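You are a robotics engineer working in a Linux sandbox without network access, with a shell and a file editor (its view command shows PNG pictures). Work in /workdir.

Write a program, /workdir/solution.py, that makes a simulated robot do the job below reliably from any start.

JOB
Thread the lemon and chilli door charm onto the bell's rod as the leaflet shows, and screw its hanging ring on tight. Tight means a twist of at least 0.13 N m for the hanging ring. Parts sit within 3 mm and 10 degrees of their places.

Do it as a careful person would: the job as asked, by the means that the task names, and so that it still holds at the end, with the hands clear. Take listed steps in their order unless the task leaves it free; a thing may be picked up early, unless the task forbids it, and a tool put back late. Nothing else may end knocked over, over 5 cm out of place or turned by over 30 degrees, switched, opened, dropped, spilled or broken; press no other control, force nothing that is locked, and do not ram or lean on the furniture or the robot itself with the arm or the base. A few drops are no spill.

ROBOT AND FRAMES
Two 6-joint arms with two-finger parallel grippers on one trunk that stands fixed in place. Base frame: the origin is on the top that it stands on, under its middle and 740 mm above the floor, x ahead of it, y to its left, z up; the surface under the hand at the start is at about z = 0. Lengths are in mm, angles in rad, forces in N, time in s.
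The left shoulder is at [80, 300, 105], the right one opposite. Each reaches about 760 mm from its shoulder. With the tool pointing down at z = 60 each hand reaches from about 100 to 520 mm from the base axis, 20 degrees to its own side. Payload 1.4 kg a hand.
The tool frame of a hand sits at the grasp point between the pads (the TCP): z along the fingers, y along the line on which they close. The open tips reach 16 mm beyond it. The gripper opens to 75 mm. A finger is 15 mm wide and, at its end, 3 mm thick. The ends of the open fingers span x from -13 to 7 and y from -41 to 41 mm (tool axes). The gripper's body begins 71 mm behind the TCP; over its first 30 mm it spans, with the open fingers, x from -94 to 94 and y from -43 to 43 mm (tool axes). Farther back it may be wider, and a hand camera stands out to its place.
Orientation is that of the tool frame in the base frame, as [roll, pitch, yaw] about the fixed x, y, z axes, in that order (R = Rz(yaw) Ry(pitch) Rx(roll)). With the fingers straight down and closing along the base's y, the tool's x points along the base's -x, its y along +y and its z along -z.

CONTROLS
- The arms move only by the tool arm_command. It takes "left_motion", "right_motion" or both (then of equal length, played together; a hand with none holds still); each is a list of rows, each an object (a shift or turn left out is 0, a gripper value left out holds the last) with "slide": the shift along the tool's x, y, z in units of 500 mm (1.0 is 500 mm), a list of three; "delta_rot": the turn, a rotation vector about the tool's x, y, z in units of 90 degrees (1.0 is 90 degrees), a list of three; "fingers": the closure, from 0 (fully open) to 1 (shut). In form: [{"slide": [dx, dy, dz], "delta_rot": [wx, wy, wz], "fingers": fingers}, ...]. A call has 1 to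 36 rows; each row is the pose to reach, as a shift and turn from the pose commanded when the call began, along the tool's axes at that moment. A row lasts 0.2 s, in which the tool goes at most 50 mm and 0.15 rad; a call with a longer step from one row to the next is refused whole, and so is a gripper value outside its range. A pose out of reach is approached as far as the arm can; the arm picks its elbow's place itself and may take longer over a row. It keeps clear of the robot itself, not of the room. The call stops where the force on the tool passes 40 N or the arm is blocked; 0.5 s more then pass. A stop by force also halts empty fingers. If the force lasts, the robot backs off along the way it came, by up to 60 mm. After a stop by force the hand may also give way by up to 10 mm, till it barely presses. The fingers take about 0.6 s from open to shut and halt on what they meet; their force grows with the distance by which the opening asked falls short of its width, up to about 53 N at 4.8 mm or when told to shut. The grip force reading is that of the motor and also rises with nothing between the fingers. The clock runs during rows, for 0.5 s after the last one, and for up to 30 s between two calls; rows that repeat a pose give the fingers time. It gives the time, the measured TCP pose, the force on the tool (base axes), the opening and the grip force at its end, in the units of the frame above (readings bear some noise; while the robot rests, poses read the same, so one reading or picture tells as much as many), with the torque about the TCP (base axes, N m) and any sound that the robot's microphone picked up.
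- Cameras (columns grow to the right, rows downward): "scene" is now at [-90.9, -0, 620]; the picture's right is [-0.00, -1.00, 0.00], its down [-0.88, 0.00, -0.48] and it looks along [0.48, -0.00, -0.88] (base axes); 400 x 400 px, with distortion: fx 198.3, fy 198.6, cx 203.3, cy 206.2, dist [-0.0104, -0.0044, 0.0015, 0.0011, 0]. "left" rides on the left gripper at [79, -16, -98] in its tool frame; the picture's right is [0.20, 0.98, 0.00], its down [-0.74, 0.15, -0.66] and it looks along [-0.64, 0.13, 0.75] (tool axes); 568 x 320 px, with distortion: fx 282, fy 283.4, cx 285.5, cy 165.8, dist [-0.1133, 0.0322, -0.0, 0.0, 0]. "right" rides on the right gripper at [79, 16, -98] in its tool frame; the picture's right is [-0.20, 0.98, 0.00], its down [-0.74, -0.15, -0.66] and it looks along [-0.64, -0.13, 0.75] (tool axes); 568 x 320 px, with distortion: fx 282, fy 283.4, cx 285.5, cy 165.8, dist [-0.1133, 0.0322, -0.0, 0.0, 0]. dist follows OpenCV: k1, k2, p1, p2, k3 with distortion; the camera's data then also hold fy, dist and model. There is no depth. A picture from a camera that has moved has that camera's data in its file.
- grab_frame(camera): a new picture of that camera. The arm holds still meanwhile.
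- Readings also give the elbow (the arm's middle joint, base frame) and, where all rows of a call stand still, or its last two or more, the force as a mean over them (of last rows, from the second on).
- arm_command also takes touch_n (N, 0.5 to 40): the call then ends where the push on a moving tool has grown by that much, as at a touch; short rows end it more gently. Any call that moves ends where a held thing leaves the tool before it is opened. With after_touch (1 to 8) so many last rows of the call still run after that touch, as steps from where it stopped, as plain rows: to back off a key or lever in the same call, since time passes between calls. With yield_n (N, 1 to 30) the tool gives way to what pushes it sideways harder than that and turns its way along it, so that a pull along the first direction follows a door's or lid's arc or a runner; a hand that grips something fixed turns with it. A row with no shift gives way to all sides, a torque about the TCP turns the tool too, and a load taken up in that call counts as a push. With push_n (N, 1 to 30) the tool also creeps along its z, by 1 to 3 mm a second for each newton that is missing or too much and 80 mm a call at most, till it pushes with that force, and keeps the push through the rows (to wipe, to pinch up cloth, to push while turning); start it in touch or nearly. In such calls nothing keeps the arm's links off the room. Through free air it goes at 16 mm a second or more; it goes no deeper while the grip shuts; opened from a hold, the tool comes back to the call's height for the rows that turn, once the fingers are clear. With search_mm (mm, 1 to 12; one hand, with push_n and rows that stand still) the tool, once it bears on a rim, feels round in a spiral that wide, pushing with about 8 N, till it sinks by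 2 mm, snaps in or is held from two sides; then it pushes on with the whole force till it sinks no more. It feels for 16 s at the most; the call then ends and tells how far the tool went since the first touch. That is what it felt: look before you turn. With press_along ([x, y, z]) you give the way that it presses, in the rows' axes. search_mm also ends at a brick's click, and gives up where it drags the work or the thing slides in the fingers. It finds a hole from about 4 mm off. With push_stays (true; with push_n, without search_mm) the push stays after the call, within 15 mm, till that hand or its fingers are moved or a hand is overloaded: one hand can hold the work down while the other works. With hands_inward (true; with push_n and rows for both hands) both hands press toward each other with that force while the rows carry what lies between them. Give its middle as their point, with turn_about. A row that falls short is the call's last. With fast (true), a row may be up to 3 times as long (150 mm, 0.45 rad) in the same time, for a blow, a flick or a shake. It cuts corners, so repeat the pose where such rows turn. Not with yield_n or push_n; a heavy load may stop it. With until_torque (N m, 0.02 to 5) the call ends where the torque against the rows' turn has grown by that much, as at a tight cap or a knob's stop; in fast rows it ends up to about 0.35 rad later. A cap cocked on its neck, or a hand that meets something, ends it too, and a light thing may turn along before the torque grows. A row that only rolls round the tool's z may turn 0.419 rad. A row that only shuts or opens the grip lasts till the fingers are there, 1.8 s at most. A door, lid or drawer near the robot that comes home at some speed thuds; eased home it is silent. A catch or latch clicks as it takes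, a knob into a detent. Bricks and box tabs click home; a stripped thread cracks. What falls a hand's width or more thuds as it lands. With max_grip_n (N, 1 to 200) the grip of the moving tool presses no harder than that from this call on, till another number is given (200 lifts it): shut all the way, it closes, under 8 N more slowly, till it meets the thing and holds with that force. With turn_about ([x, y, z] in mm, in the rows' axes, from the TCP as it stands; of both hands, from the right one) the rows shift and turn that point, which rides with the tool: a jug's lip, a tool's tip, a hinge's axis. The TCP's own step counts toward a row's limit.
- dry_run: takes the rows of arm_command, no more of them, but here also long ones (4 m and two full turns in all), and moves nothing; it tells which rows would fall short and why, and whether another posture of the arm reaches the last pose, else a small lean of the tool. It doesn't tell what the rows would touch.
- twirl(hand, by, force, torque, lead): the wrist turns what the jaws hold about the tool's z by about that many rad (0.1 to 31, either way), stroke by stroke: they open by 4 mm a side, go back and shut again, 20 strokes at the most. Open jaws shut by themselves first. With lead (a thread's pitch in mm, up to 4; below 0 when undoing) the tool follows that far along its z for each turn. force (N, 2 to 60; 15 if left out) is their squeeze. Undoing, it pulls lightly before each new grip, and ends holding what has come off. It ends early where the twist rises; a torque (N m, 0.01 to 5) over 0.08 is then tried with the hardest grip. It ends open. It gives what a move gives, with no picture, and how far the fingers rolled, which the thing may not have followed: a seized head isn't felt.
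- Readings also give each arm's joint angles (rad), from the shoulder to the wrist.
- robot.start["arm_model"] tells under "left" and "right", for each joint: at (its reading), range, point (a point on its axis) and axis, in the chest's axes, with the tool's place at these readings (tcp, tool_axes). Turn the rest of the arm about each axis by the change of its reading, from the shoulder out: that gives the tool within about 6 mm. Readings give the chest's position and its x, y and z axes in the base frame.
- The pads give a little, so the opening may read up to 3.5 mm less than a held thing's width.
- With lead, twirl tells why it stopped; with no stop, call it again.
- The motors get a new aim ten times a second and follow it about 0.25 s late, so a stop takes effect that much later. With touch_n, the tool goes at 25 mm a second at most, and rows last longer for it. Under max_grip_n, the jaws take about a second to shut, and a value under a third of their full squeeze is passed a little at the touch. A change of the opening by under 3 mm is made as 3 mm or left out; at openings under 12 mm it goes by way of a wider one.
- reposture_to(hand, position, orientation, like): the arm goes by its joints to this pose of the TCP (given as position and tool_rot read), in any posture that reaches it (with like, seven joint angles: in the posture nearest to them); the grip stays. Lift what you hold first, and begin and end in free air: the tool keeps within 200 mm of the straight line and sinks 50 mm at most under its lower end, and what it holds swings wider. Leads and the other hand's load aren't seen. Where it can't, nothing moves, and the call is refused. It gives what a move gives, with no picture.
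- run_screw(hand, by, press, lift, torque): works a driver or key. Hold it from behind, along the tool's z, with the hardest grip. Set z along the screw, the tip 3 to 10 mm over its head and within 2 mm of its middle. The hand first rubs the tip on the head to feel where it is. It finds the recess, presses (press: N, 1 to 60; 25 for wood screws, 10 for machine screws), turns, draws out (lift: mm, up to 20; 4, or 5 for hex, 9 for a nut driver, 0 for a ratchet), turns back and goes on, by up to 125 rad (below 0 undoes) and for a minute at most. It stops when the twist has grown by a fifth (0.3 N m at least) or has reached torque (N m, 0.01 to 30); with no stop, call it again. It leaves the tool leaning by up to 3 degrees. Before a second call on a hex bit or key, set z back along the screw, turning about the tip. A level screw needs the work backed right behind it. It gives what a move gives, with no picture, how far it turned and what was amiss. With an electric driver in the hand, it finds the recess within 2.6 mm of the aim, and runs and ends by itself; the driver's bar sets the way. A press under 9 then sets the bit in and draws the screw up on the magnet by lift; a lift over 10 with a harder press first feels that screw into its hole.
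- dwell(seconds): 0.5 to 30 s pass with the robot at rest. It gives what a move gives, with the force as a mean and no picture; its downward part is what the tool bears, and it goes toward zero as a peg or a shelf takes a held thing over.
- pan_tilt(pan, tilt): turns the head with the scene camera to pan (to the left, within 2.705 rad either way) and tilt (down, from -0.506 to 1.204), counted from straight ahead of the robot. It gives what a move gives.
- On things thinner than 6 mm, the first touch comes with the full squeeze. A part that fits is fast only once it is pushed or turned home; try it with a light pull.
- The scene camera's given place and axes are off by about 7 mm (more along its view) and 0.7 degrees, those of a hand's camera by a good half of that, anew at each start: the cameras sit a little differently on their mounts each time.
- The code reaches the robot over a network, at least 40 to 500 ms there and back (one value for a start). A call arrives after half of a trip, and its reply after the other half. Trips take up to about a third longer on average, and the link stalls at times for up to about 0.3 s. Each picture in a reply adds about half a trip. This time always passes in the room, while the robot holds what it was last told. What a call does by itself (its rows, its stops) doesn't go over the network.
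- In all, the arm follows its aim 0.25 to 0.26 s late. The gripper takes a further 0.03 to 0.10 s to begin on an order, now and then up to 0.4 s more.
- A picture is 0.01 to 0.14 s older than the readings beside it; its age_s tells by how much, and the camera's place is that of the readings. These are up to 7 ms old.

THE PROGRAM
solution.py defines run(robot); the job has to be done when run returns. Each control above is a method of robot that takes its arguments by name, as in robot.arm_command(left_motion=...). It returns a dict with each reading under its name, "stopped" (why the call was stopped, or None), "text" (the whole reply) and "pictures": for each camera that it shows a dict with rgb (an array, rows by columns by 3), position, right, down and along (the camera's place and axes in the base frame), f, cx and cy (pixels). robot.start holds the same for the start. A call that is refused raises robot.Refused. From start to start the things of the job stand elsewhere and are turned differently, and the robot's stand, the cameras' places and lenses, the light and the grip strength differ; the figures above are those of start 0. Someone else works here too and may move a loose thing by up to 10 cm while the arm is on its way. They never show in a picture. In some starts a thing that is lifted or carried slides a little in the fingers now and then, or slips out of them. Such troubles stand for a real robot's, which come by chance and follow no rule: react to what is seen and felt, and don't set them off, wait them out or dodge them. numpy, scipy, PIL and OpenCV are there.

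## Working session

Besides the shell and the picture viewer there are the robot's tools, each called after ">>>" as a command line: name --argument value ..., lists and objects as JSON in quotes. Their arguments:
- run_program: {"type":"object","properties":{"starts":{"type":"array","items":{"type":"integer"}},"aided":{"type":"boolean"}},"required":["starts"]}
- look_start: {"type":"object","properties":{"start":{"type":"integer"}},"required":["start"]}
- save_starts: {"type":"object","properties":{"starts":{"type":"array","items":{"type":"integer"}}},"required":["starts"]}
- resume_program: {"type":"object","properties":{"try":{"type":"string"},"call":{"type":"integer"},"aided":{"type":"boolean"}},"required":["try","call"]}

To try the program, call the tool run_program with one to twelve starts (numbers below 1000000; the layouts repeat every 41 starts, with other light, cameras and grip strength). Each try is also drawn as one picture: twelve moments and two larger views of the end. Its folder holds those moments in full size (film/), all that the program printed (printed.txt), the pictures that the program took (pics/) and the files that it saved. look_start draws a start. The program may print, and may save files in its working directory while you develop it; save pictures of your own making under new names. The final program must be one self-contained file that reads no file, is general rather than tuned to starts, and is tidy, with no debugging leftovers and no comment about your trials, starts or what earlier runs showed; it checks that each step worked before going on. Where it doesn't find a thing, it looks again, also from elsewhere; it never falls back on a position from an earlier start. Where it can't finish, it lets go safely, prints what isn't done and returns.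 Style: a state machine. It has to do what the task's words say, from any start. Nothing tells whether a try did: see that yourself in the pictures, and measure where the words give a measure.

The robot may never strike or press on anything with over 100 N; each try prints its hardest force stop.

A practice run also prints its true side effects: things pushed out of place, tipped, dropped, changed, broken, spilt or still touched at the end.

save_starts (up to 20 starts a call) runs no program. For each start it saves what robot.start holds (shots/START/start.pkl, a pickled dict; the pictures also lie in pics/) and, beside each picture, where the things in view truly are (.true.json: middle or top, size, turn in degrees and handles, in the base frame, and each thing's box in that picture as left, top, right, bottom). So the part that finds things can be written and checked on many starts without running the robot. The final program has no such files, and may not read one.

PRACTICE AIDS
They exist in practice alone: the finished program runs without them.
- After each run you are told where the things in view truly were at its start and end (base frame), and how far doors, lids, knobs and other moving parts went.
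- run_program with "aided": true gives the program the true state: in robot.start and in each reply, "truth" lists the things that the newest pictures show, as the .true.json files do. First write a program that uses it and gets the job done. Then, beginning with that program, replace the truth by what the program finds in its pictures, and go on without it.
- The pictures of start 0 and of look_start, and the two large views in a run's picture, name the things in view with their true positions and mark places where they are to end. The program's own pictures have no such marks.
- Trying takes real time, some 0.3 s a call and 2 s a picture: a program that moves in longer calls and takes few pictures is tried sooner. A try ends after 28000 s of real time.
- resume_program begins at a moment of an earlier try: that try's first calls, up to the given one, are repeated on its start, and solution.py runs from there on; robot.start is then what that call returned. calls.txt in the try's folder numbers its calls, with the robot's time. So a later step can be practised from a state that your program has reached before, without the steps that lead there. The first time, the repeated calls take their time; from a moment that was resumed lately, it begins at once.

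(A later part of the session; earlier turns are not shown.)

```bash
cd /workdir && cat src/60_rig.py src/70_survey.py
```

```text
# ------------------------------------------------------------------------------ moving and looking

# A fading shake at the end of a move frees the joints from their friction.
SETTLING = np.array([(1 - k / 10) * np.array([np.cos(2.1 * k), np.sin(2.1 * k),
                                              np.cos(1.6 * k + 1)]) for k in range(1, 11)])
GRIP_N = 25


class Rig:
    """The robot's controls, in terms of true poses and free paths."""

    def __init__(self, robot):
        self.robot = robot
        self.arms = [Arm("left", robot.start), Arm("right", robot.start)]
        self.room = Room(self.arms)
        self.gains = {name: white_balance(picture)
                      for name, picture in robot.start["pictures"].items()}
        self.rng = np.random.default_rng(0)
        self.stop = None              # why the last call ended early

    def command(self, arm, rows, **options):
        """One call for one arm.  Returns whether it ran to its end."""
        try:
            reply = self.robot.arm_command(**{arm.name + "_motion": rows}, **options)
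        except self.robot.Refused as refusal:
            raise Setback(f"a move was refused: {refusal}") from refusal
        for each in self.arms:
            each.note(reply)
        short = [key for key in reply if "out of reach" in key]
        self.stop = reply["stopped"] or (short[0] if short else None)
        if self.stop:
            arm.aim = arm.read
        return not self.stop

    def play(self, arm, q, shake=0.0, **options):
        """Go through the postures q, a row for each; shake is the settling's size in mm."""
        poses = arm.reading(np.atleast_2d(q))
        if np.any(shake):
            poses = np.concatenate([poses, shifted(poses[-1], shake * SETTLING)])
        for part in np.array_split(poses, len(poses) // 31 + 1):
            steps = inverse(arm.aim) @ part
            rows = [{"slide": list(shift / 500), "delta_rot": list(turn / (np.pi / 2))}
                    for shift, turn in zip(place(steps), rotvec(axes(steps)))]
            if not self.command(arm, rows, **options):
                return False
            arm.aim = part[-1]
        if np.min(shake) >= 1:
            arm.aim = nudged(arm.aim, 0.5 * step_between(arm.aim, arm.read))
        return True

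    def aimed_at(self, arm):
        """The true pose that the last command stands for."""
        return arm.tool(arm.angles(arm.aim))

    def glide(self, arm, *goals, mm=12.0, rad=0.06, shake=0.0, **options):
        """Move the tool in straight lines.  Returns whether it got to the last goal."""
        corners = [self.aimed_at(arm), *goals]
        q = arm.solve(np.concatenate([straight_line(a, b, mm, rad)
                                      for a, b in zip(corners, corners[1:])]))
        if arm.leeway(q).min() < -0.02:
            raise Setback(f"a straight move is out of the {arm.name} arm's reach")
        return self.play(arm, q, shake, **options)

    def travel(self, arm, goal, shake=1.5):
        """Go to a posture along a free path."""
        nodes = self.room.route(arm, arm.angles(arm.aim), goal, self.rng)
        way = np.vstack([joint_line(arm, a, b, 28, 0.1) for a, b in zip(nodes, nodes[1:])])
        if not self.play(arm, way, shake):
            raise Setback(f"the {arm.name} arm was stopped: {self.stop}")

    def set_opening(self, arm, width):
        closure = float(np.clip(1 - width / FULL_OPENING, 0, 1))
        self.command(arm, [{"fingers": closure}])

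    def grip(self, arm, force=GRIP_N):
        self.command(arm, [{"fingers": 1.0}], max_grip_n=force)

    def park(self, arm):
        """Put the arm out to its side, clear of the other arm and of the scene camera's view."""
        azimuth = 50 * DEG * arm.side
        p = arm.point[0] * [1, 1, 0] + turned(rot(Z, azimuth), [250, 0, 170])
        goal = arm.solve(pose(tool_axes(azimuth, 25 * DEG), p))
        if np.abs(goal - arm.q).max() > 0.05:
            self.travel(arm, goal, shake=0)

    def look(self, arm):
        picture = self.robot.grab_frame(camera=arm.name)["pictures"][arm.name]
        view = View(picture, arm.tool() @ arm.lens, self.gains[arm.name])
        hand = [mapped(arm.tool(), piece) for piece in hand_pieces(arm.width)]
        view.hidden = view.cover(hand, 3)
        return view

    def look_from_head(self):
        picture = self.robot.grab_frame(camera="scene")["pictures"]["scene"]
        return View(picture, camera_pose(picture), self.gains["scene"], (6, 0.6 * DEG))

    def viewpoints(self, arm, target, distances, tilts, below=(10, 22), aside=12, count=600):
        """Random postures in which the hand's camera sees a point beyond the fingertips.

        The ranges give its distance, the tool's tilt, and how many degrees the point lies below
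        the camera's axis and to its side.
        """
        uniform = self.rng.uniform
        azimuth = heading(target - arm.point[0]) + uniform(-1.9, 1.9, count)
        R = tool_axes(azimuth, uniform(*tilts, count) * DEG)
        sight = unit(np.c_[np.tan(uniform(-aside, aside, count) * DEG),
                           -np.tan(uniform(*below, count) * DEG), np.ones(count)])
        in_tool = mapped(arm.lens, sight * uniform(*distances, (count, 1)))
        q = arm.solve(pose(R, target - turned(R, in_tool)))
        return q[arm.leeway(q) > 0.05]

    def first_free(self, arm, q, merit, busy=None):
        """Of the postures q, the best that keeps clear of everything and of any busy balls."""
        for group in np.array_split(q[np.argsort(-merit)], len(q) // 20 + 1):
            if len(group):
                free = self.room.clearance(arm, group) > TRAVEL_MARGIN + 3
                if free.any() and busy is not None:
                    free &= ball_gap(arm_balls(arm, group), busy) > TRAVEL_MARGIN + 8
                if free.any():
                    return group[np.argmax(free)]
        return None
# ------------------------------------------------------------------------------ the big things

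def locate(probes, guesses, spread, rng):
    """The pose near the guesses at which the probes score best, and that score.

    A probe is a view, an image made from it, points on the thing and a weight for each.
    """
    def scores(poses):
        return sum(view.pick(image, view.pixels(mapped(poses, points))) @ weights
                   for view, image, points, weights in probes)

    score = np.concatenate([scores(part)
                            for part in np.array_split(guesses, len(guesses) // 1000 + 1)])
    for size in (1, 0.6, 0.35, 0.2):
        best = guesses[np.argsort(-score)[:12]]
        steps = rng.normal(0, size, (40, len(best), 6)) * spread
        guesses = np.concatenate([best, nudged(best, steps).reshape(-1, 4, 4)])
        score = scores(guesses)
    return guesses[np.argmax(score)], score.max()


def frame_points(half, z, count=9):
    """Points round a level rectangle."""
    corners = np.array([[1, 1], [-1, 1], [-1, -1], [1, -1]]) * half
    flat = np.linspace(corners, np.roll(corners, -1, axis=0), count, endpoint=False)
    return np.c_[flat.reshape(-1, 2), np.full(4 * count, z)]


def probe(view, image, points, weight, blur=1.0):
    smooth = cv2.GaussianBlur(image.astype(np.float32), (0, 0), blur)
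    return view, smooth, points, np.full(len(points), weight / len(points))


def slab_probes(view, half, top, blur=1.0):
    like = wood(view.image)
    return [probe(view, like, frame_points(half - 5, top), 1, blur),
            probe(view, like, frame_points(half + 6, top), -0.5, blur),
            probe(view, like, frame_points(half + 6, 0), -0.5, blur)]


def block_probes(view, blur=1.0):
    bell = np.vstack([hoop(32 * Z, Z, 12, 6), [[0, 0, 50]]])
    return slab_probes(view, BLOCK_HALF, BLOCK_TOP, blur) + [
        probe(view, brass(view.image), bell, 0.4)]


def tray_probes(view):
    _, blue, level = tints(view.image)
    dip = cv2.morphologyEx(level, cv2.MORPH_BLACKHAT, np.ones((5, 5)))
    step = cv2.morphologyEx(level, cv2.MORPH_GRADIENT, np.ones((3, 3)))
    rim = ramp(dip, 0.02, 0.2) + ramp(step, 0.05, 0.35)
    bluish = ramp(blue, -0.02, 0.08)
    inside, outside = frame_points(TRAY_HALF - 12, TRAY_FLOOR), frame_points(TRAY_HALF + 12, 0)
    return [probe(view, rim, frame_points(TRAY_HALF, 6, 12), 1, 0.7),
            probe(view, rim, outside, -0.5), probe(view, bluish, outside, -0.5),
            probe(view, bluish, inside, 0.5), probe(view, wood(view.image), inside, -2)]


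def leaflet_probes(view, scale=0.3):
    """The scale is the picture's, in pixels per mm at the card."""
    ink = np.array([[".+#".index(cell) for cell in row] for row in LEAFLET_PRINT], float)
    down, across = grid(*[(np.arange(n) + 0.5) / n for n in ink.shape])
    card = np.c_[across - 0.5, 0 * down, 1 - down] * [LEAFLET_SIZE[0], 0, LEAFLET_SIZE[1]]
    darkest = np.where(view.hidden, 0, view.image.min(axis=2))
    paper = cv2.morphologyEx(darkest, cv2.MORPH_CLOSE, np.ones((2 * int(28 * scale) + 1,) * 2))
    seen = np.where(view.hidden, 0, 1 - darkest / (paper + 0.02))
    seen = cv2.GaussianBlur(seen, (0, 0), 4.3 * scale)
    seen[[0, -1]] = seen[:, [0, -1]] = 0
    return [(view, seen, mapped(LEAFLET_CARD, card), (ink - ink.mean()).ravel() / ink.sum())]


def standing(xs, ys, yaws, frame=np.eye(4)):
    """Poses on the table for all combinations of places and turns in a frame."""
    x, y, yaw = grid(xs, ys, yaws)
    return frame @ pose(rot(Z, yaw), np.c_[x, y, 0 * x])


def find_furniture(view, room, rng):
    """Find block, leaflet, board and tray in the scene camera's picture."""
    def find(name, probes, guesses, least):
        T, score = locate(probes, guesses, np.array([8, 8, 0, 0, 0, 4 * DEG]), rng)
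        if score < least:
            raise Setback(f"the {name} is not in sight")
        return T

    def span(half, step):
        return np.arange(-half, half + 1, step)

    ahead = pose(rot(Z, -90 * DEG), [290, 0, 0])
    block = find("block", block_probes(view),
                 standing(span(350, 14), span(200, 14), span(40, 10) * DEG, ahead), 0.7)
    options = [block @ pose(rot(Z, quarter * np.pi / 2)) for quarter in (-1, 0, 1)]
    guesses = [standing(span(220, 20), 300 + span(90, 15), span(12, 6) * DEG, T) for T in options]
    room.leaflet = find("leaflet", leaflet_probes(view), np.concatenate(guesses), 0.06)
    room.block = room.rod = max(options, key=lambda T: T[:3, 1] @ room.leaflet[:3, 1])
    around = standing(span(340, 14), span(140, 14), span(24, 8) * DEG, room.block)
    around = around[norm(place(around) - place(room.block)) > 135]
    room.board = find("board", slab_probes(view, BOARD_HALF, BOARD_TOP), around, 0.35)
    room.tray = find("tray", tray_probes(view), around, 0.4)


def refine_furniture(views, room, rng):
    """Fit board, tray and leaflet in pictures of the calibrated hand cameras."""
    def refined(shapes, T):
        body = Body(shapes, T, (12, 12, 0.01, 1e-4, 1e-4, 4 * DEG))
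        fit([body], views, (14, 10, 7, 5, 3, 2))
        return body.pose if body.support > 0.25 else T

    room.board, room.tray = refined(BOARD, room.board), refined(TRAY, room.tray)
    middle = mapped(room.leaflet @ LEAFLET_CARD, 80 * Z)
    probes = [probe for view in views if view.shows(view.pixels(middle))
              for probe in leaflet_probes(view, view.scale(middle))]
    if probes:
        near = np.arange(-36, 37, 6)
        room.leaflet, _ = locate(probes, standing(near, near, near[::2] / 8 * DEG, room.leaflet),
                                 np.array([4, 4, 0, 0, 0, DEG]), rng)


# ------------------------------------------------------------------------------ calibration

# A fitted pose in the camera's frame; of the block from the posture q, or (q None) of the fingers.
Sighting = namedtuple("Sighting", "arm q view seen weight")


def sighting(arm, q, view, body, noise):
    covariance = np.linalg.inv(body.information + body.prior) + np.diag(np.repeat(noise, 3) ** 2)
    return Sighting(arm, q, view, inverse(view.pose) @ body.pose,
                    np.linalg.cholesky(np.linalg.inv(covariance)).T)


def sight_fingers(rig, arm):
    """Fit the open fingers in their own camera's picture; None if they don't stand out."""
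    view = rig.look(arm).pin()
    view.pose = arm.lens
    view.hidden[:] = 0
    view.hidden[235:] = 1
    shapes = [Shape(black, finger_pieces(arm.width))]
    bodies = [Body(shapes, pose(p=shift), (5, 0.6 * DEG))
              for shift in np.vstack([0 * Z, 4 * np.eye(3), -4 * np.eye(3)])]
    for body in bodies:
        fit([body], [view], (16, 12, 8, 5, 3, 2, 2))
    body = max(bodies, key=lambda body: body.support)
    return sighting(arm, None, view, body, (0.4, 0.3 * DEG)) if body.support > 0.7 else None


def sight_block(rig, arm):
    """Fit block and rod in a hand camera's picture; None if they are not where expected."""
    view, block = rig.look(arm).pin(), rig.room.block
    size = rig.rng.uniform(0, 1, (1500, 1))
    errors = about(place(view.pose), rot(rig.rng.normal(0, 5 * DEG, (1500, 3)) * size))
    guesses = shifted(errors @ block, rig.rng.normal(0, 8, (1500, 3)) * size)
    guess, _ = locate(block_probes(view, 2.5), guesses, np.repeat([5, 1.5 * DEG], 3), rig.rng)
    body = Body(BLOCK, guess, (15, 5 * DEG))
    fit([body], [view], (12, 9, 6, 4, 3))
    body.shapes = BLOCK + rod_shapes(75)
    fit([body], [view], (12, 8, 5, 3, 2, 2))
    if body.support < 0.6:
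        return None
    return sighting(arm, arm.q, view, body, (0.5, 0.12 * DEG))


def calibrate(room, sightings):
    """Set the arms' calibrations and the block's pose so that they explain the sightings."""
    first = room.block

    def misfits(x):
        block = nudged(first, np.array([x[0], x[1], 0, 0, 0, x[2] / 100]))
        room.block = room.rod = block
        out = []
        for arm, values in zip(room.arms, x[3:].reshape(2, -1)):
            arm.set_calibration(values * arm.SPREAD)
            own = [s for s in sightings if s.arm is arm and s.q is not None]
            if own:
                seen = arm.tool(np.array([s.q for s in own])) @ arm.lens @ [s.seen for s in own]
                out += list(turned(np.array([s.weight for s in own]), step_between(block, seen)))
            out += [s.weight @ step_between(np.eye(4), arm.lens @ s.seen)
                    for s in sightings if s.arm is arm and s.q is None]
        return np.array(out)

    def residuals(x):
        errors = misfits(x)
        soft = (1 + (norm(errors) / 5) ** 2) ** -0.25
        return np.r_[(errors * soft[:, None]).ravel(), x[:3] / 20, x[3:]]

    guess = np.concatenate([np.zeros(3)] + [arm.calibration / arm.SPREAD for arm in room.arms])
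    return norm(misfits(least_squares(residuals, guess, method="lm", ftol=1e-4).x))


def block_viewpoint(rig, arm, earlier):
    """A posture that shows block and rod whole and differs most from the earlier postures."""
    block = rig.room.block
    q = rig.viewpoints(arm, mapped(block, 70 * Z), (250, 360), (-15, 45), (-2, 16), 22, 3000)
    points = mapped(block, np.vstack([BLOCK[0].corners[:8], ROD_TOP * Z]))
    seen = mapped(inverse(arm.tool(q) @ arm.lens), points)
    across, down = np.abs(seen[..., 0] / seen[..., 2]), seen[..., 1] / seen[..., 2]
    whole = np.all((across < 0.85) & (np.abs(down) < 0.52), axis=1)
    whole &= np.all(down[:, :8] < 0, axis=1)
    q = q[whole]
    if not earlier:
        return rig.first_free(arm, q, -norm(q - np.median(q, axis=0)))
    return rig.first_free(arm, q, norm(q[:, None] - np.array(earlier)).min(axis=1))
```

```bash
cd /workdir && cat src/75_parts.py src/80_plan.py
```

```text
# ------------------------------------------------------------------------------ the small parts

def clutter(view, room):
    """A mask of what looks like a part and is none: leaflet, bell, threaded parts and robot."""
    width, height = LEAFLET_SIZE + 8
    card = mapped(room.leaflet @ LEAFLET_CARD, box([-width / 2, 0, 0], [width / 2, 1, height]))
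    bell = [mapped(room.block, lathe((31, 20), (31, 30), (20, 58), (8, BELL_TOP + 3))),
            mapped(room.rod, lathe((5, BELL_TOP), (5, ROD_TOP + 3)))]
    feet = [box([-42, -106, 0], [42, 106, 22]) + arm.point[0] * [1, 1, 0] for arm in room.arms]
    balls = [balls_along([-15, 0, 0], [-15, 0, 400], 58, 12)]
    balls += [part.balls() + [0, 0, 0, 3] for part in room.threaded]
    for arm in room.arms:
        limbs = arm_balls(arm, arm.q[None])[0]
        own = norm(place(arm.tool() @ arm.lens) - place(view.pose)) < 1
        balls += [limbs[:8] if own else limbs + [0, 0, 0, 6],
                  balls_along(arm.point[0] * [1, 1, 0.3], arm.point[1], 60, 3)]
    return view.cover([card] + bell + feet, 1) | view.cover_balls(np.vstack(balls))


def well_seen(view, points):
    """Whether points on the table lie near enough and are seen steeply enough."""
    sight = place(view.pose) - points
    return on_table(points) & (norm(sight) < 400) & (unit(sight)[..., 2] > 0.5)


def patch_depth(view, kind, free):
    """How many pixels each pixel lies inside (or outside) the patches of a kind's colour."""
    mask = grown(grown(((kind.shapes[0].colour(view.image) > 0.4) & free).astype(np.uint8), 1), -1)
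    contours, tree = cv2.findContours(mask, cv2.RETR_CCOMP, cv2.CHAIN_APPROX_SIMPLE)
    for contour, links in zip(contours, tree[0] if contours else []):
        if links[3] >= 0 and (kind is not RING or cv2.contourArea(contour) < 25):
            cv2.fillPoly(mask, [contour], 1)
    inside, outside = (cv2.distanceTransform(m, cv2.DIST_L2, 5) for m in (mask, 1 - mask))
    return np.where(mask, inside - 0.5, 0.5 - np.minimum(outside, 99))


def core_match(view, depth, kind, poses):
    """How well the patches fit round a kind's core in each pose: 1 at best."""
    middles = mapped(poses, kind.core[:, :3])
    inside = view.pick(depth, view.pixels(middles)) / view.scale(middles)
    return 1 - np.mean(np.minimum(np.abs(inside - kind.core[:, 3]) / (kind.core[:, 3] + 2), 2), -1)


def dark_spot(view, kind, middle):
    """The direction from a round part's middle to the darkest spot on it."""
    ways = unit(np.random.default_rng(0).normal(size=(3000, 3)))
    ways = ways[ways @ unit(place(view.pose) - middle) > 0.55]
    level, scale = np.log(view.image[..., 1] + 0.05), view.scale(middle)
    level = cv2.GaussianBlur(level, (0, 0), 1.5 * scale)
    dip = cv2.morphologyEx(level, cv2.MORPH_BLACKHAT, np.ones((2 * int(4.5 * scale) + 1,) * 2))
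    return ways[np.argmax(view.pick(dip, view.pixels(middle + 0.92 * kind.half * ways)))]


def guesses_at(view, depth, kind, point, floor, rng):
    """A few likely poses of a part whose fattest place is seen near a point."""
    rests = rot(Z, np.arange(24) * 15 * DEG)[:, None] @ axes(kind.rests)
    heights = floor + place(kind.rests)[:, 2]
    sight = point - place(view.pose)
    poses = pose(rests, point + sight * ((heights - point[2]) / sight[2])[:, None])
    if kind.round:
        spotted = pose(swing(Z, dark_spot(view, kind, point)), point)
        return [poses[0, 0], spotted, *poses[:12:3, 2], *poses[::6, 1]]
    guesses = []
    for options in poses.transpose(1, 0, 2, 3):
        for size in (1, 1, 0.5, 0.3):
            best = options[np.argsort(-core_match(view, depth, kind, options))[:8]]
            steps = rng.normal(0, size, (50, 8, 6)) * [5, 5, 0, 3 * DEG, 3 * DEG, 8 * DEG]
            options = np.concatenate([best, nudged(best, steps).reshape(-1, 4, 4)])
        guesses.append(options[np.argmax(core_match(view, depth, kind, options))])
    return [T for T in guesses if core_match(view, depth, kind, T) > 0.45]


def best_fit(kind, guesses, views, shift=(4, 4, 2.5)):
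    """The part that fits best from any of the guesses; its score is its outline's support."""
    tilt = (15 if kind.round or kind is RING else 3) * DEG
    bodies = [Body(kind.shapes + kind.mouths, T, (*shift, tilt, tilt, 15 * DEG)) for T in guesses]
    for body in bodies:
        fit([body], views, (6, 5, 3, 2, 2))
    body = max(bodies, key=lambda body: body.support + body.closeness)
    return Part(kind, body.pose, body.support)


def spot_parts(view, room, rng):
    """All loose parts that a picture shows nearly whole."""
    free, parts = view.hidden == 0, []
    for kind in KINDS:
        depth, fat = patch_depth(view, kind, free), kind.core[0, 3]
        rows, columns = np.nonzero((depth > 1.5) & (depth >= cv2.dilate(depth, np.ones((9, 9)))))
        for k in np.argsort(-depth[rows, columns]):
            pixel = np.array([columns[k], rows[k]])
            floor = room.floor(view.on_level(pixel, fat + 5)[0])
            point = view.on_level(pixel, floor + fat)[0]
            thickness = depth[rows[k], columns[k]] / view.scale(point)
            if not (view.pick(free, pixel) and 0.6 < thickness / fat < 1.45
                    and well_seen(view, point)):
                continue
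            guesses = guesses_at(view, depth, kind, point, floor, rng)
            if not guesses:
                continue
            part = best_fit(kind, guesses, [view])
            if part.score > 0.55 and view.shows(view.pixels(part.balls()[:, :3])).mean() > 0.8:
                parts.append(part)
                free &= view.silhouette(kind.shapes, part.pose, 2) == 0
    return parts


def colour_shows(view, part):
    """Whether a picture has a part's colour where the part is taken to lie."""
    reach = part.kind.core[0, 3] / 2 if part.kind.round else 1.5
    points = mapped(part.pose, part.kind.core[:, :3])[:, None] + hoop(0 * Z, Z, reach, 6)
    return part.kind.shapes[0].colour(view.pick(view.image, view.pixels(points))).mean() > 0.3


def levelled(part):
    """A part's pose, set straight if it lies nearly as it would on a flat top."""
    up = part.pose[2, :3]
    rests = part.kind.rests[:1] @ look_alikes(part.kind, 1)
    best = rests[np.argmax(rests[:, 2, :3] @ up), 2, :3]
    if angle_between(best, up) > (9 if part.kind.round else 4) * DEG:
        return part.pose
    return part.pose @ pose(swing(best, up))


class Scout:
    """Keeps track of the loose parts with the hands' cameras."""

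    def __init__(self, rig):
        self.rig, self.room = rig, rig.room

    def peer(self, target, distances, tilts=(-10, 15), merit=lambda sight: -2 * sight[:, 2]):
        """Look at a point with the nearer hand that can; merit rates the lines of sight."""
        for arm in sorted(self.room.arms, key=lambda arm: -arm.side * (target[1] - 20)):
            self.rig.park(self.room.other(arm))
            q = self.rig.viewpoints(arm, target, distances, tilts, (12, 20), 15, 1000)
            sight = unit(target - place(arm.tool(q) @ arm.lens))
            q = self.rig.first_free(arm, q, merit(sight) - 0.15 * norm(q - arm.q))
            if q is not None:
                self.rig.travel(arm, q)
                view = self.rig.look(arm)
                return view, self.take_stock(view)
        return None, []

    def take_stock(self, view):
        """Bring the list of loose parts up to date with a picture; returns the parts seen."""
        room = self.room
        view.hidden = view.hidden | clutter(view, room)
        found = spot_parts(view, room, self.rig.rng)

        def in_view(points):
            return well_seen(view, points) & view.shows(view.pixels(points), 1)

        def outdated(part):
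            if any(new.kind is part.kind and norm(place(new.pose) - place(part.pose)) < 16
                   for new in found):
                return True
            return in_view(part.balls()[:, :3]).all() and not colour_shows(view, part)

        room.loose = [part for part in room.loose if not outdated(part)] + found
        room.seen |= in_view(TABLE_SPOTS[:, None] + hoop(8 * Z, Z, 35, 6)).all(axis=1)
        return found

    def search(self, kind, near):
        """Look over the table, outward from a point, till a part of that kind is known."""
        room = self.room
        left = room.gap(np.c_[TABLE_SPOTS + 40 * Z, 0 * TABLE_SPOTS[:, 0]][:, None]) > 5
        for _ in range(24):
            known = [part for part in room.loose if part.kind is kind]
            if known:
                return known
            if not (left & ~room.seen).any():
                break
            spot = np.argmin(np.where(left & ~room.seen, norm(TABLE_SPOTS - near), np.inf))
            left[spot] = False
            self.peer(TABLE_SPOTS[spot], (270, 340), (-10, 25))
        room.seen[:] = False
        raise Setback(f"no {kind.name} is in sight")

    def inspect(self, part):
        """Measure a part in close pictures from different sides; returns it as measured."""
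        kind, views, guesses, sights = part.kind, [], [], []

        def merit(sight):
            value = -1.0 * sight[:, 2]
            if sights:
                value += 2 * np.minimum(angle_between(sight[:, None], np.array(sights)).min(1), 0.8)
            if kind.round:
                value += 2 * ramp(np.abs(sight @ part.pose[:3, 2]), 0.4, 0.7)
            return value

        for _ in range(4):
            middle = part.balls()[:, :3].mean(axis=0)
            view, found = self.peer(middle, (190, 240), (-10, 32), merit)
            if view is None:
                break
            sights.append(unit(middle - place(view.pose)))
            same = [new for new in found
                    if new.kind is kind and norm(place(new.pose) - place(part.pose)) < 25]
            if same:
                part = same[0]
                views.append(view)
                guesses.append(part.pose)
            elif part not in self.room.loose:
                break
            if same and len(views) >= 2:
                joint = best_fit(kind, guesses, views[-3:])
                if joint.score > 0.7:
                    part.pose, part.score = levelled(joint), joint.score
                    return part
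        self.room.forget(part)
        raise Setback(f"the {kind.name} could not be measured")
# ------------------------------------------------------------------------------ planning grasps

# Ways to hold a part: the tool's pose in the part's frame, the part's width there, and a cost.
Grips = namedtuple("Grips", "tool width cost")
# A free way to a place on the table: the tool's poses from above down to it, and the opening.
Reach = namedtuple("Reach", "arm frame way width opening")
# A free way down the rod: the part's pose over its top, and how far it can be lowered from there.
Descent = namedtuple("Descent", "merit top depth")

PAD = np.array([0.5, 0, 10.0])        # the spot of the fingertips that meets a small part
HOVER, TIP_GAP, MOST_FALL = 62.0, 8.0, 58.0


def grips_for(kind):
    def across(point, spin, tilts, width, cost=0.0, pad=PAD, lean=0.0):
        R = rot(Y, lean * DEG) @ tool_axes(spin * DEG, np.arange(*tilts, 5) * DEG)
        return [(T, width, cost) for T in pose(R, point - turned(R, pad))]

    if kind is RING:
        rows = [row for lean in (0, -20, 20, -40, 40)
                for row in across(20.8 * Z, 90, (35, 150), 29.8, abs(lean) / 25, lean=lean)]
        rows += [row for off in (-24, -12, 12, 24)
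                 for row in across(20.8 * Z, 90 + off, (35, 115),
                                   5.6 + 24.2 * np.cos(off * DEG), abs(off) / 12)]
        rows += [row for spin in (50, 70, 90, 110, 130)
                 for row in across(0 * Z, spin, (85, 150), 14.9, 1 + abs(spin - 90) / 40)]
    elif kind is LEMON:
        rows = across(0 * Z, 90, (-80, 101), 45.0, pad=np.array([-2.0, 0, 4]))
    elif kind is BEAD:
        rows = across(0 * Z, 90, (-80, 101), 23.0)
    else:
        rows = [row for spin in (0, 180) for tilts in ((-25, 50), (155, 230))
                for row in across(0.35 * Y, spin, tilts, 16.6)]
    return Grips(*map(np.array, zip(*rows)))


def ease(arm, q):
    """A merit from 0 down for keeping off the joints' limits; hopeless where too near."""
    leeway = arm.leeway(q)
    stretch = ramp(norm(place(arm.reading(q)) - arm.point[1]), 420, 650)
    return np.where(leeway > 0.035, -2 * ramp(leeway, 0.25, 0.035) ** 2 - stretch, -np.inf)


def best_first(merit, most):
    """The indices of the most promising entries of an array, the best first."""
    order = np.argsort(-merit, axis=None)[:most]
    return [np.unravel_index(k, merit.shape) for k in order if np.isfinite(merit.flat[k])]


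class Planner:
    """Finds ways to bring one part onto the rod.  The idle arm is taken to be parked."""

    def __init__(self, room, part, yaw):
        self.room, self.part, self.kind, self.yaw = room, part, part.kind, yaw
        self.grips = grips_for(part.kind)
        self.onward = {arm: self.descents(arm, self.grips.tool, self.grips.width)
                       for arm in room.arms}

    def gap(self, arm, tools, width, skip=(), carried=None):
        """The room to spare round the arm; carried is the part's pose in the tool frame."""
        q = arm.solve(tools)
        return self.room.spare(arm, q, width, (self.part, *skip),
                               None if carried is None else moved_balls(carried, self.kind.balls))

    def descents(self, arm, grips, widths):
        """For each grip, the best way down the rod."""
        spins = np.arange(24) * 15 * DEG if self.yaw is None else np.array([self.yaw])
        top = ROD_TOP + TIP_GAP + self.kind.half
        full = top - self.room.seat(self.kind)
        depths = np.linspace(0, full, int(full / 12) + 2)
        tops = pose(axes(self.room.block) @ rot(Z, spins), mapped(self.room.rod, top * Z))
        found = []
        for grip, width in zip(grips, widths):
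            tools = shifted((tops @ grip)[:, None], -depths[:, None] * Z)
            q = arm.solve(tools)
            along = np.minimum.accumulate(ease(arm, q), axis=1)
            along -= 1.2 * np.abs(q[:, :1, 5])
            needed = np.argmax(full - depths <= (0 if self.kind is RING else MOST_FALL))
            best = Descent(-np.inf, None, 0.0)
            for (k,) in best_first(along[:, needed], 3):
                free = np.isfinite(along[k]) & (self.gap(arm, tools[k], width + 10) > 0)
                last = np.argmin(np.r_[free, False]) - 1
                merit = along[k, last] - (full - depths[last]) / 30
                if last >= needed and merit > best.merit:
                    best = Descent(merit, tops[k], depths[last])
            found.append(best)
        return found

    def way_down(self, arm, frame, tool, width):
        """A free way to the part lying at frame; None if there is none."""
        own = moved_balls(frame, self.kind.balls)
        for lift, spare in itertools.product(np.arange(5), (16, 10, 6)):
            goal, opening = shifted(tool, lift * Z), min(width + spare, FULL_OPENING)
            if all(self.gap(arm, goal[None], w)[0] > 0 for w in (width, opening + 3)):
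                break
        else:
            return None
        fingers = moved_balls(goal, hand_balls(arm.side, width + 3))
        if ball_gap(fingers[None], own)[0] < -0.3:
            return None
        near = shifted(goal, 16 * Z)
        for turn in (0, 15 * DEG, 30 * DEG):
            R = axes(goal) @ rot(-Y, -turn)
            above = pose(R, place(near) - R[:, 2] * (HOVER - 16) / max(-R[2, 2], 0.7))
            path = np.concatenate([straight_line(goal, near, 8.1, 1),
                                   straight_line(near, above, 15, 0.15)])
            if (arm.leeway(arm.solve(path)).min() > 0.03
                    and self.gap(arm, path, opening + 3).min() > 0
                    and self.gap(arm, path[1:], width, (), inverse(goal) @ frame).min() > 0):
                return Reach(arm, frame, [above, near, goal], width, opening)
        return None

    def low_merit(self, arm, tools):
        """A merit for tool poses at the table, as far as the arm alone decides."""
        lowest = mapped(tools, FINGER_BALLS[:, :3])[..., 2].min(axis=-1) - place(tools)[..., 2]
        steep = (tools[..., 2, 2] < -0.6) & (np.abs(tools[..., 2, 1]) < 0.6) & (lowest > -17)
        merit = np.full(tools.shape[:-2], -np.inf)
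        merit[steep] = ease(arm, arm.solve(tools[steep])) - 3 * np.abs(tools[steep][:, 2, 1])
        return merit - 2 * ramp(tools[..., 2, 2], -0.9, -0.7)

    def picks(self, bonus, most):
        """Free ways to the part with their grips' numbers, the best first."""
        T = self.part.pose
        if self.kind.round:
            T = pose(rot(Z, heading(T[:3, 2]) + np.pi / 2) @ rot(X, angle_between(Z, T[:3, 2])),
                     place(T))
        frames = T @ look_alikes(self.kind, 24)
        tools = frames[:, None] @ self.grips.tool
        merit = np.array([self.low_merit(arm, tools) + bonus[arm] - self.grips.cost
                          for arm in self.room.arms])
        found = []
        for a, f, g in best_first(merit, 400):
            reach = self.way_down(self.room.arms[a], frames[f], tools[f, g], self.grips.width[g])
            if reach:
                shortfall = (place(reach.way[-1]) - place(tools[f, g]))[2] / 4
                narrow = (16 - reach.opening + reach.width) / 8
                found.append((merit[a, f, g] - shortfall - narrow, reach))
                if len(found) == most:
                    break
        return sorted(found, key=lambda pick: -pick[0])

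    def onward_merits(self):
        return {arm: np.array([descent.merit for descent in descents])
                for arm, descents in self.onward.items()}

    def pick_for_rod(self):
        """The best way to take the part so that it can go straight onto the rod, or None."""
        found = self.picks(self.onward_merits(), 8)
        return found[0][1] if found else None

    def rest_places(self):
        """Poses on the open table from which the part may go to the rod: frames and merits."""
        spots = self.room.open_spots(self.part, 62 if self.kind in (GREEN, RED) else 48)
        rests = self.kind.rests[[0, 2] if self.kind is LEMON else [0]]
        turns = pose(rot(Z, np.arange(24) * 15 * DEG))[:, None] @ rests
        poses = shifted(turns.reshape(-1, 4, 4)[None], spots[:, None]).reshape(-1, 4, 4)
        frames = poses[:, None] @ look_alikes(self.kind, 2)
        ways = [(arm, g, onward[g]) for arm, onward in self.onward_merits().items()
                for g in np.flatnonzero(np.isfinite(onward) & (self.grips.cost == 0))]
        merit = np.array([self.low_merit(arm, frames @ self.grips.tool[g]) + onward
                          for arm, g, onward in ways]).reshape(len(ways), *frames.shape[:2])
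        checked = {}

        def leads_on(k):
            if k not in checked:
                checked[k] = any(self.way_down(ways[w][0], frames[k, f],
                                               frames[k, f] @ self.grips.tool[ways[w][1]],
                                               self.grips.width[ways[w][1]])
                                 for w, f in best_first(merit[:, k], 1))
            return checked[k]

        return frames, merit.max(axis=(0, 2), initial=-np.inf), leads_on

    def set_down(self, arm, grip, width, places):
        """The best way to lay the held part down in one of the places, with its merit."""
        frames, onward, leads_on = places
        merit, hopeful = np.full(frames.shape[:2], -np.inf), np.isfinite(onward)
        way = norm(place(frames[hopeful]) - place(self.part.pose))
        merit[hopeful] = (self.low_merit(arm, frames[hopeful] @ grip) + onward[hopeful, None]
                          - way / 800)
        for k in best_first(merit, 40):
            reach = leads_on(k[0]) and self.way_down(arm, frames[k], frames[k] @ grip, width)
            if reach:
                return merit[k], reach
        return -np.inf, None

    def pick_for_table(self):
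        """The best way to take the part so that it can be laid down better, or None."""
        places, best = self.rest_places(), (-np.inf, None)
        for merit, reach in self.picks({arm: 0 for arm in self.room.arms}, 40):
            grip = inverse(reach.frame) @ reach.way[-1]
            merit += self.set_down(reach.arm, grip, reach.width, places)[0]
            if merit > best[0]:
                best = merit, reach
        return best[1]
```

```bash
cd /workdir && cat src/85_hands.py dev/hooks.py dev/e1.py dev/e3.py
```

```text
# ------------------------------------------------------------------------------ handling parts

IN_HAND = (2.5, 0.4, 2.5, 2.5 * DEG, 7 * DEG, 2.5 * DEG)      # spread of a grasp, in tool axes
LOW_SHAKE = np.array([1.0, 1.0, 0.3])


class Lost(Setback):
    """The part is no longer in the fingers."""


class Hands:
    """Picks parts up, lays them down and threads them."""

    def __init__(self, rig, scout):
        self.rig, self.scout, self.room = rig, scout, rig.room

    def go_down(self, arm, near, goal):
        """Lower the tool to a goal close over the table."""
        if not self.rig.glide(arm, near, goal, mm=8, shake=LOW_SHAKE):
            self.rig.glide(arm, near)
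            raise Setback(f"the {arm.name} hand met something on its way down")
        miss = place(goal) - place(arm.tool())
        if norm(miss) > 0.9:
            self.rig.glide(arm, shifted(self.rig.aimed_at(arm), np.clip(miss, -2, 2)),
                           shake=0.6 * LOW_SHAKE)

    def pick(self, part, reach):
        rig, arm, kind = self.rig, reach.arm, part.kind
        rig.park(self.room.other(arm))
        rig.travel(arm, arm.solve(reach.way[0]))
        rig.set_opening(arm, reach.opening)
        view = rig.look(arm).pin()
        body = Body(kind.shapes + kind.mouths, reach.frame, (3, 3, 1, 0.005, 0.005, 2 * DEG))
        fit([body], [view], (8, 6, 4, 3, 2))
        shift = body.pose @ inverse(reach.frame)
        if body.support < 0.55 or norm(place(body.pose) - place(reach.frame)) > 7:
            self.room.forget(part)
            self.scout.take_stock(view)
            raise Setback(f"the {kind.name} is not where it lay")
        above, near, goal = shift @ reach.way
        self.go_down(arm, near, goal)
        rig.grip(arm)
        if not -5 < arm.width - reach.width < 2:
            rig.set_opening(arm, reach.opening)
            rig.glide(arm, near, above)
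            self.room.forget(part)
            raise Setback(f"the fingers did not close on the {kind.name}")
        miss = (place(goal) - place(arm.tool())) @ axes(goal)
        arm.grasp = shifted(inverse(goal) @ body.pose, miss * [1, 0, 1])
        arm.load, arm.held_width = part, arm.width
        self.room.loose.remove(part)
        rig.glide(arm, near, above, mm=8)
        self.check_load(arm)

    def check_load(self, arm):
        if arm.width < arm.held_width - 4:
            raise Lost(f"the {arm.load.kind.name} slipped out of the fingers")

    def held_body(self, arm, slide=np.zeros(6)):
        """The held part; the hand's shadow may turn any of it nearly black."""
        kind = arm.load.kind
        shapes = [Shape(lambda rgb, lit=shape.colour: np.maximum(lit(rgb), shade(rgb)),
                        [shape.corners[piece] for piece in shape.pieces]) for shape in kind.shapes]
        spread = np.array(IN_HAND) * ([1, 1, 1, 0.3, 0.12, 0.3] if kind is LEMON else 1)
        return Body(shapes, arm.tool() @ nudged(arm.grasp, slide), spread, axes(arm.tool()))

    def measure_grasp(self, arm):
        """See in the hand's own camera how the part sits in the fingers."""
        self.check_load(arm)
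        view, bodies = self.rig.look(arm).pin(), []
        for x, z, pitch in [(0, 0, 0), *itertools.product((-5, 5), (-4, 5), (-0.3, 0, 0.3))]:
            bodies.append(self.held_body(arm, np.array([x, 0, z, 0, pitch, 0])))
            fit(bodies[-1:], [view], (10, 7, 5, 3, 2))
            if bodies[-1].support > 0.75:
                break
        body = max(bodies, key=lambda body: body.support)
        if body.support > 0.5:
            arm.grasp = inverse(arm.tool()) @ body.pose
        return body.support

    def lay_down(self, reach):
        rig, arm, part = self.rig, reach.arm, reach.arm.load
        rig.travel(arm, arm.solve(reach.way[0]))
        self.measure_grasp(arm)
        above, near, goal = reach.way
        lowest = min(np.min(balls[:, 2] - balls[:, 3]) for balls in (
            moved_balls(goal @ arm.grasp, part.kind.balls),
            moved_balls(goal, hand_balls(arm.side, arm.width))))
        goal = shifted(goal, (0.7 - lowest) * Z)
        self.go_down(arm, near, goal)
        self.check_load(arm)
        part.pose, arm.load = arm.tool() @ arm.grasp, None
        self.room.loose.append(part)
        rig.set_opening(arm, reach.opening)
        rig.glide(arm, near, above)

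    def post_watcher(self, arm, tools):
        """Put the other hand's camera where it sees the rod's top across the own camera's view."""
        rig, watcher = self.rig, self.room.other(arm)
        tip = mapped(self.room.rod, ROD_TOP * Z)
        rig.set_opening(watcher, FULL_OPENING)
        q = rig.viewpoints(watcher, tip, (175, 250), (35, 70), (10, 18), 22, 4000)
        sight = tip - place(watcher.tool(q) @ watcher.lens)
        own = heading(tip - place(tools[0] @ arm.lens))
        merit = (np.abs(np.sin(heading(sight) - own)) - norm(sight) / 400
                 - 1.5 * np.abs(unit(sight)[:, 2] + 0.12))
        busy = arm_balls(arm, arm.solve(tools)).reshape(-1, 4)
        post = rig.first_free(watcher, q, merit, busy)
        if post is None:
            raise Setback("there is no place from which to watch the rod")
        rig.travel(watcher, post)

    def sight_on_rod(self, arm, doubt):
        """Fit the held part and the rod in both hands' pictures, relative to the holding hand.

        The doubt is the spread of the rod's known place.
        """
        self.check_load(arm)
        room, watcher = self.room, self.room.other(arm)
        own, side = self.rig.look(arm).pin(), self.rig.look(watcher)
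        side.spread, hidden = np.repeat([2, 0.4 * DEG], 3), side.hidden
        hand = [mapped(arm.tool(), piece) for piece in hand_pieces(arm.width)]
        part = self.held_body(arm)
        rod = Body(rod_shapes(min(room.seat(BEAD), ROD_TOP - 9)), room.rod,
                   (doubt, doubt, doubt, 0.03 * DEG, 0.03 * DEG, 1e-4))
        for margin, reaches in ((6, (9, 7, 5, 4)), (2, (3, 2, 2))):
            side.hidden = hidden | side.cover(hand, margin)
            side.pose = fit([part, rod], [own, side], reaches)[1]
        self.debug = own, side, part, rod
        if part.support < 0.45 or rod.support < 0.4:
            raise Setback(f"the {arm.load.kind.name} and the rod don't show as expected")
        arm.grasp, room.rod = inverse(arm.tool()) @ part.pose, rod.pose
        return part.pose

    def over_rod(self, arm, top):
        """The tool's pose that holds the part upright over the rod, turned as in top."""
        spot = mapped(self.room.rod, (ROD_TOP + TIP_GAP + arm.load.kind.half) * Z)
        return pose(axes(top), spot) @ inverse(arm.grasp)

    def line_up(self, arm, descent):
        """Bring the part's hole right over the rod's tip."""
        rig, kind = self.rig, arm.load.kind
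        tool = self.over_rod(arm, descent.top)
        aside = -24 * descent.top[:3, 1] if kind in (GREEN, RED) else 4 * Z
        rig.travel(arm, arm.solve(shifted(tool, aside)))
        self.measure_grasp(arm)
        self.post_watcher(arm, shifted(tool, np.linspace(0, -descent.depth, 3)[:, None] * Z))
        self.sight_on_rod(arm, 2.5)
        for _ in range(5):
            wanted = self.over_rod(arm, descent.top)
            rig.glide(arm, nudged(rig.aimed_at(arm), step_between(arm.tool(), wanted)), mm=8,
                      shake=0.9)
            held = self.sight_on_rod(arm, 0.6)
            miss = mapped(held, -kind.half * Z) - mapped(self.room.rod, ROD_TOP * Z)
            if norm(miss[:2]) < (0.6 if kind is RING else 1.1) and angle_between(held[:3, 2], Z) < 2.5 * DEG:
                return
        if norm(miss[:2]) > 1.3:
            raise Setback(f"the {kind.name} could not be lined up with the rod")
import pickle, time, traceback, sys
np.set_printoptions(precision=2, suppress=True, linewidth=170)
class Recorder:
    def __init__(s, robot): s._r=robot; s.start=robot.start; s.Refused=robot.Refused; s.log=[]; s.truth={}; s.t=0; s.base=0; s.last=[]; s.see(robot.start)
    def see(s, r):
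        s.t=r.get('t',s.t)
        if r.get('truth'): s.last=r['truth']
    def __getattr__(s, n):
        f=getattr(s._r,n)
        def g(**k):
            r=f(**k); s.log.append((n,k,{a:b for a,b in r.items() if a not in('text',) or n!='arm_command' or r.get('stopped') or 'sound' in b or 'heard' in b})); s.see(r); s.reply=r; return r
        return g
    def th(s,name): return [t for t in s.last if t['name']==name]
    def ths(s,*names): return ' | '.join(f"{t['name'].split()[-1]} {t['centre']} y{t['yaw']} t{t['tilt']}" for n in names for t in s.th(n))
    def save(s): pickle.dump(dict(start=s.start,log=s.log),open('log.pkl','wb'))
def recorded(f):
    def run(robot):
        r=Recorder(robot); t=time.time()
        try: f(r)
        except Exception: print(traceback.format_exc()[-1500:])
        finally: r.save(); print('calls',len(r.log),'t',r.t,'real',round(time.time()-t),'cpu',round(time.process_time()))
    return run
NAMES={'coal bead':'coal bead','lemon':'resin lemon','green chilli':'resin chilli','red chilli':'resin chilli','hanging ring':'hanging ring'}
CENTRE={'coal bead':[0,0,0],'lemon':[0,0,0],'green chilli':[3.6,2.,0],'red chilli':[3.6,2.,0],'hanging ring':[0,0,14.6]}
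def versus(robot,kind,T):
    c=mapped(T,CENTRE[kind.name]); ts=robot.th(NAMES[kind.name]) if hasattr(robot,'last') else []
    if not ts: return f'{kind.name[:5]} {c.round(0)} ?'
    t=min(ts,key=lambda t:norm(c-t['centre'])); s=f"{kind.name[:5]} {c.round(0)} err {(c-t['centre']).round(1)} tilt {angle_between(T[:3,2],Z)/DEG:.0f}/{t['tilt']}"
    return s+('' if kind.round else f" yaw {wrap(heading(T[:3,0])-t['yaw']*DEG)/DEG:.0f}")
def azt(T): return f"az{wrap(heading(T[:3,1])-np.pi/2)/DEG:.0f} t{np.arctan2(-T[2,0],-T[2,2])/DEG:.0f} r{np.arcsin(T[2,1])/DEG:.0f}"
def snapshot(rig,tag):
    P=lambda p:(p.kind.name,p.pose,p.score); room=rig.room
    d=dict(start=rig.first,gains=rig.gains,room={k:getattr(room,k) for k in('block','rod','board','tray','leaflet','seen')},loose=[P(p) for p in room.loose],threaded=[P(p) for p in room.threaded],
           arms=[dict(cal=a.calibration,load=a.load and P(a.load),**{k:getattr(a,k) for k in('aim','read','q','width','grasp','held_width')}) for a in rig.arms])
    pickle.dump(d,open(f'state_{tag}.pkl','wb')); print('STATE',tag,'call',len(rig.robot.log)+getattr(rig.robot,'base',0))
def restore(robot,f,base=0):
    d=pickle.load(open(f,'rb')); robot.start=d['start']; robot.base=base; rig=Rig(robot); rig.first=d['start']; K={k.name:k for k in KINDS}; P=lambda p:Part(K[p[0]],p[1],p[2])
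    vars(rig.room).update(d['room']); rig.room.loose=[P(p) for p in d['loose']]; rig.room.threaded=[P(p) for p in d['threaded']]
    for a,s in zip(rig.arms,d['arms']): a.set_calibration(s.pop('cal')); l=s.pop('load'); a.load=l and P(l); vars(a).update(s)
    return rig
def quick(robot,k):
    rig=Rig(robot); rig.first=robot.start; room=rig.room; import json,glob
    T={t['name']:t for f in glob.glob(f'/workdir/shots/{k}/pics/*.true.json') for t in json.load(open(f))['things']}
    F=lambda n:pose(rot(Z,T[n]['yaw']*DEG),[*T[n]['centre'][:2],0])
    room.block=room.rod=F('threading block'); room.board=F('lemon board'); room.tray=F('chilli tray'); room.leaflet=F('charm leaflet')
    for a,c in zip(rig.arms,pickle.load(open(f'/workdir/dev/cal_start{k}.pkl','rb'))): a.set_calibration(c)
    return rig
def draw(view,items,at=None,r=None,px=400,gam=.8):
    im=(255*np.clip(view.image*.6,0,1)**gam).astype(np.uint8); im[view.hidden>0]=im[view.hidden>0]*[1,.8,1]
    c=view.pixels(np.array(at,float)); rr=r*view.scale(np.array(at,float)); k=px/(2*rr); o=c-rr
    im=cv2.warpAffine(im,np.array([[k,0,(.5-o[0])*k-.5],[0,k,(.5-o[1])*k-.5]]),(px,px),flags=cv2.INTER_CUBIC)
    for shapes,T in items:
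        for sh in shapes:
            p,u,n=view.outline(sh,T)
            if not len(p): continue
            m,c=view.edges(u,n,sh.colour,2)
            for a,cc,mm in zip((u-o+.5)*k-.5,c,m): cv2.circle(im,tuple(int(v) for v in np.rint(a*4)),3,(0,255,255) if cc>.25 and abs(mm)<1.2 else (255,0,255),-1,cv2.LINE_AA,2)
    return np.ascontiguousarray(im[::-1,::-1,::-1])
SHEET=[]
def sheet(ims,label='',cols=6):
    for im in ims: cv2.putText(im,f'{len(SHEET)} {label}',(3,13),0,.45,(0,0,255),1); SHEET.append(im)
    o=SHEET+[SHEET[0]*0]*(-len(SHEET)%cols)
    for j in range(0,len(o),24): cv2.imwrite(f'sheet{j//24}.png',np.vstack([np.hstack(o[i:i+cols]) for i in range(j,min(j+24,len(o)),cols)]))
def watch(cls,name,after):
    f=getattr(cls,name)
    def g(s,*a,**k):
        try: r=f(s,*a,**k)
        except Setback as e:
            try: after(s,None,*a,**k)
            except Exception: pass
            raise
        after(s,r,*a,**k); return r
    setattr(cls,name,g)
def _sight(s,r,arm,*a):
    own,side,part,rod=s.debug; tip=mapped(rod.pose,ROD_TOP*Z); k=arm.load.kind
    print('   sight',f'{part.support:.2f} {rod.support:.2f}',part.matched.round(),rod.matched.round(),'miss',(mapped(part.pose,-k.half*Z)-tip).round(1),'lean',(part.pose[:2,2]/DEG).round(1),'tip',tip.round(1))
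    sheet([draw(v,[(b.shapes,b.pose) for b in(part,rod)],(tip+place(part.pose))/2,55 if k in(GREEN,RED) else 45,280) for v in(own,side)],k.name[:5])
watch(Hands,'sight_on_rod',_sight)
def state(arm,rig): return f'{arm.name} lag {(place(arm.read)-place(arm.aim)).round(1)} z {arm.tool()[2,3]:.1f} F {arm.force} T {arm.torque} w {arm.width} {rig.stop or ""}'
OWN=False
def rep(robot,rig,arm,tag,pic=True):
    extra={k:v for k,v in robot.reply.items() if 'sound' in k or 'heard' in k}; st=state(arm,rig)
    v=rig.look(arm if OWN else rig.room.other(arm)); R=(robot.th('hanging ring') or [None])[0]; C=sorted(robot.th('resin chilli'),key=lambda t:-t['centre'][2]); B=(robot.th('bell rod') or [None])[0]
    print(f'{tag:8s}',st[5:],'| ring',R and (R['centre'][:2],R['foot_top_z'][0],R['yaw'],R['tilt']),'ch',[int(c['yaw']) for c in C],'bell',B and (B['yaw'],B['tilt']),extra or '')
    if pic: sheet([draw(v,[],mapped(rig.room.rod,210*Z),40,280)],tag)
    return v
def turn(rig,arm,angle,sink=0,step=5,**o):
    T=rig.aimed_at(arm); c=place(rig.room.rod); n=int(abs(angle)/(step*DEG))+1; f=np.arange(1,n+1)/n
    return rig.play(arm,arm.solve(shifted(about(c,rot(Z,angle*f))@T,-sink*f[:,None]*Z)),**o)
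def eye_tool(rig,az,tilt,foot):
    R=tool_axes(az,tilt); return pose(R,mapped(rig.room.rod,(foot+27.3)*Z)-turned(R,PAD))
def jac(arm,q): return np.array([step_between(arm.reading(q),arm.reading(q+1e-5*e))/1e-5 for e in np.eye(6)]).T*np.array([1e-3]*3+[1]*3)[:,None]
def joints(arm): return f'      dq {((arm.angles(arm.aim)-arm.q)/DEG).round(2)} tau {(jac(arm,arm.q).T@np.r_[arm.force,arm.torque]).round(2)} rot {(step_between(arm.aim,arm.read)[3:]/DEG).round(1)}'
class Presser:
    def __init__(s,rig,arm): s.rig,s.arm=rig,arm; s.T=rig.aimed_at(arm); s.N=0; s.c=mapped(rig.room.rod,223*Z)
    def go(s,angle=0,N=None,step=4,**o):
        N=s.N if N is None else N; n=int(max(abs(angle)/(step*DEG),abs(N-s.N)/2))+1; f=np.arange(1,n+1)/n
        T=about(s.c,rot(Z,angle*f))@s.T; q=s.arm.pushing(s.arm.solve(T),s.c,-(s.N+f*(N-s.N))[:,None]*Z)
        if s.arm.leeway(q).min()<0: print('leeway',s.arm.leeway(q).min())
        ok=s.rig.play(s.arm,q,**o); s.T,s.N=T[-1],N; return ok
    def tz(s):
        a=s.arm; return round(float((a.torque+np.cross(place(a.tool())-s.c,a.force)/1000)[2]),2)
def setup(robot,n=7,say=True):
    rig=Rig(robot); room=rig.room
    find_furniture(rig.look_from_head(),room,rig.rng)
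    for arm in rig.arms: rig.park(arm)
    find_furniture(rig.look_from_head(),room,rig.rng)
    S=[]
    for arm in rig.arms:
        seen=[]
        s=sight_fingers(rig,arm)
        if s: S.append(s)
        else: print('no fingers')
        for k in range(n):
            q=block_viewpoint(rig,arm,seen); seen.append(q); rig.travel(arm,q); s=sight_block(rig,arm)
            if s is None: print('no block',arm.name,k); continue
            e=step_between(room.block,arm.tool()@arm.lens@s.seen); S.append(s); r=calibrate(room,S)
            if say: print(arm.name,q,'pred err',e[:3].round(1),(e[3:]/DEG).round(1),'res',r[-1].round(1),'land',(place(arm.read)-place(arm.reading(q))).round(1))
        rig.park(arm)
    print(r.round(1)); print(place(room.block),heading(room.block[:3,0])/DEG)
    for arm in rig.arms: c=arm.calibration; print(c[:6]/DEG,c[6:9],c[9:12]/DEG,c[12:])
    return rig
@recorded
def run(robot): setup(robot,9)
def fetch(robot,rig,scout,hands,kind,yaw):
    room=rig.room
    for _ in range(3):
        part=scout.search(kind,place(room.tray if kind in(GREEN,RED) else room.board))[0]
        part=scout.inspect(part); print(versus(robot,kind,part.pose),round(part.score,2))
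        P=Planner(room,part,yaw)
        if kind is RING:
            t=angle_between(P.grips.tool[:,:3,2],-Z); P.grips.cost[:]+=3*ramp(t,68*DEG,95*DEG)
        r=P.pick_for_rod(); direct=r is not None
        r=r or P.pick_for_table(); arm=r.arm; print('  pick',arm.name,azt(r.way[-1]),r.opening,direct,'grip',azt(inverse(r.frame)@r.way[-1]),place(inverse(r.frame)@r.way[-1]))
        hands.pick(part,r); g=arm.grasp; s=hands.measure_grasp(arm); d=step_between(g,arm.grasp)
        print('  held',arm.width,round(s,2),d[:3].round(1),(d[3:]/DEG).round(1),versus(robot,kind,arm.tool()@arm.grasp))
        if direct: return arm,P.descents(arm,[inverse(arm.grasp)],[r.width])[0]
        hands.lay_down(P.set_down(arm,inverse(arm.grasp),r.width,P.rest_places())[1])
def thread(robot,rig,scout,hands,arm,d):
    kind=arm.load.kind; room=rig.room
    hands.line_up(arm,d); top=rig.aimed_at(arm); print('  top',state(arm,rig),'depth',d.depth)
    for z in (7,15,d.depth-1.5):
        rig.glide(arm,shifted(top,-z*Z),mm=3); print('  down',state(arm,rig))
    part=arm.load; part.pose=arm.tool()@arm.grasp; part.pose[2,3]=room.seat(kind); room.threaded.append(part); arm.load=None
    rig.set_opening(arm,arm.width+14)
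    rig.glide(arm,top); v=rig.look(room.other(arm)); print('  ',versus(robot,kind,part.pose),robot.ths('bell rod'))
@recorded
def run(robot):
    rig=restore(robot,'/workdir/runs/016_start10/state_6.pkl',264); scout=Scout(rig); hands=Hands(rig,scout); room=rig.room

    arm,d=fetch(robot,rig,scout,hands,RING,None); snapshot(rig,7)
    tool=d.top@inverse(arm.grasp); az=heading(tool[:3,1])-np.pi/2; want=heading(place(room.rod)-arm.point[0])+45*DEG
    d=d._replace(top=pose(rot(Z,want-az)@axes(d.top),place(d.top)))
    hands.line_up(arm,d); print(azt(arm.tool()),versus(robot,RING,arm.tool()@arm.grasp)); snapshot(rig,8)
```

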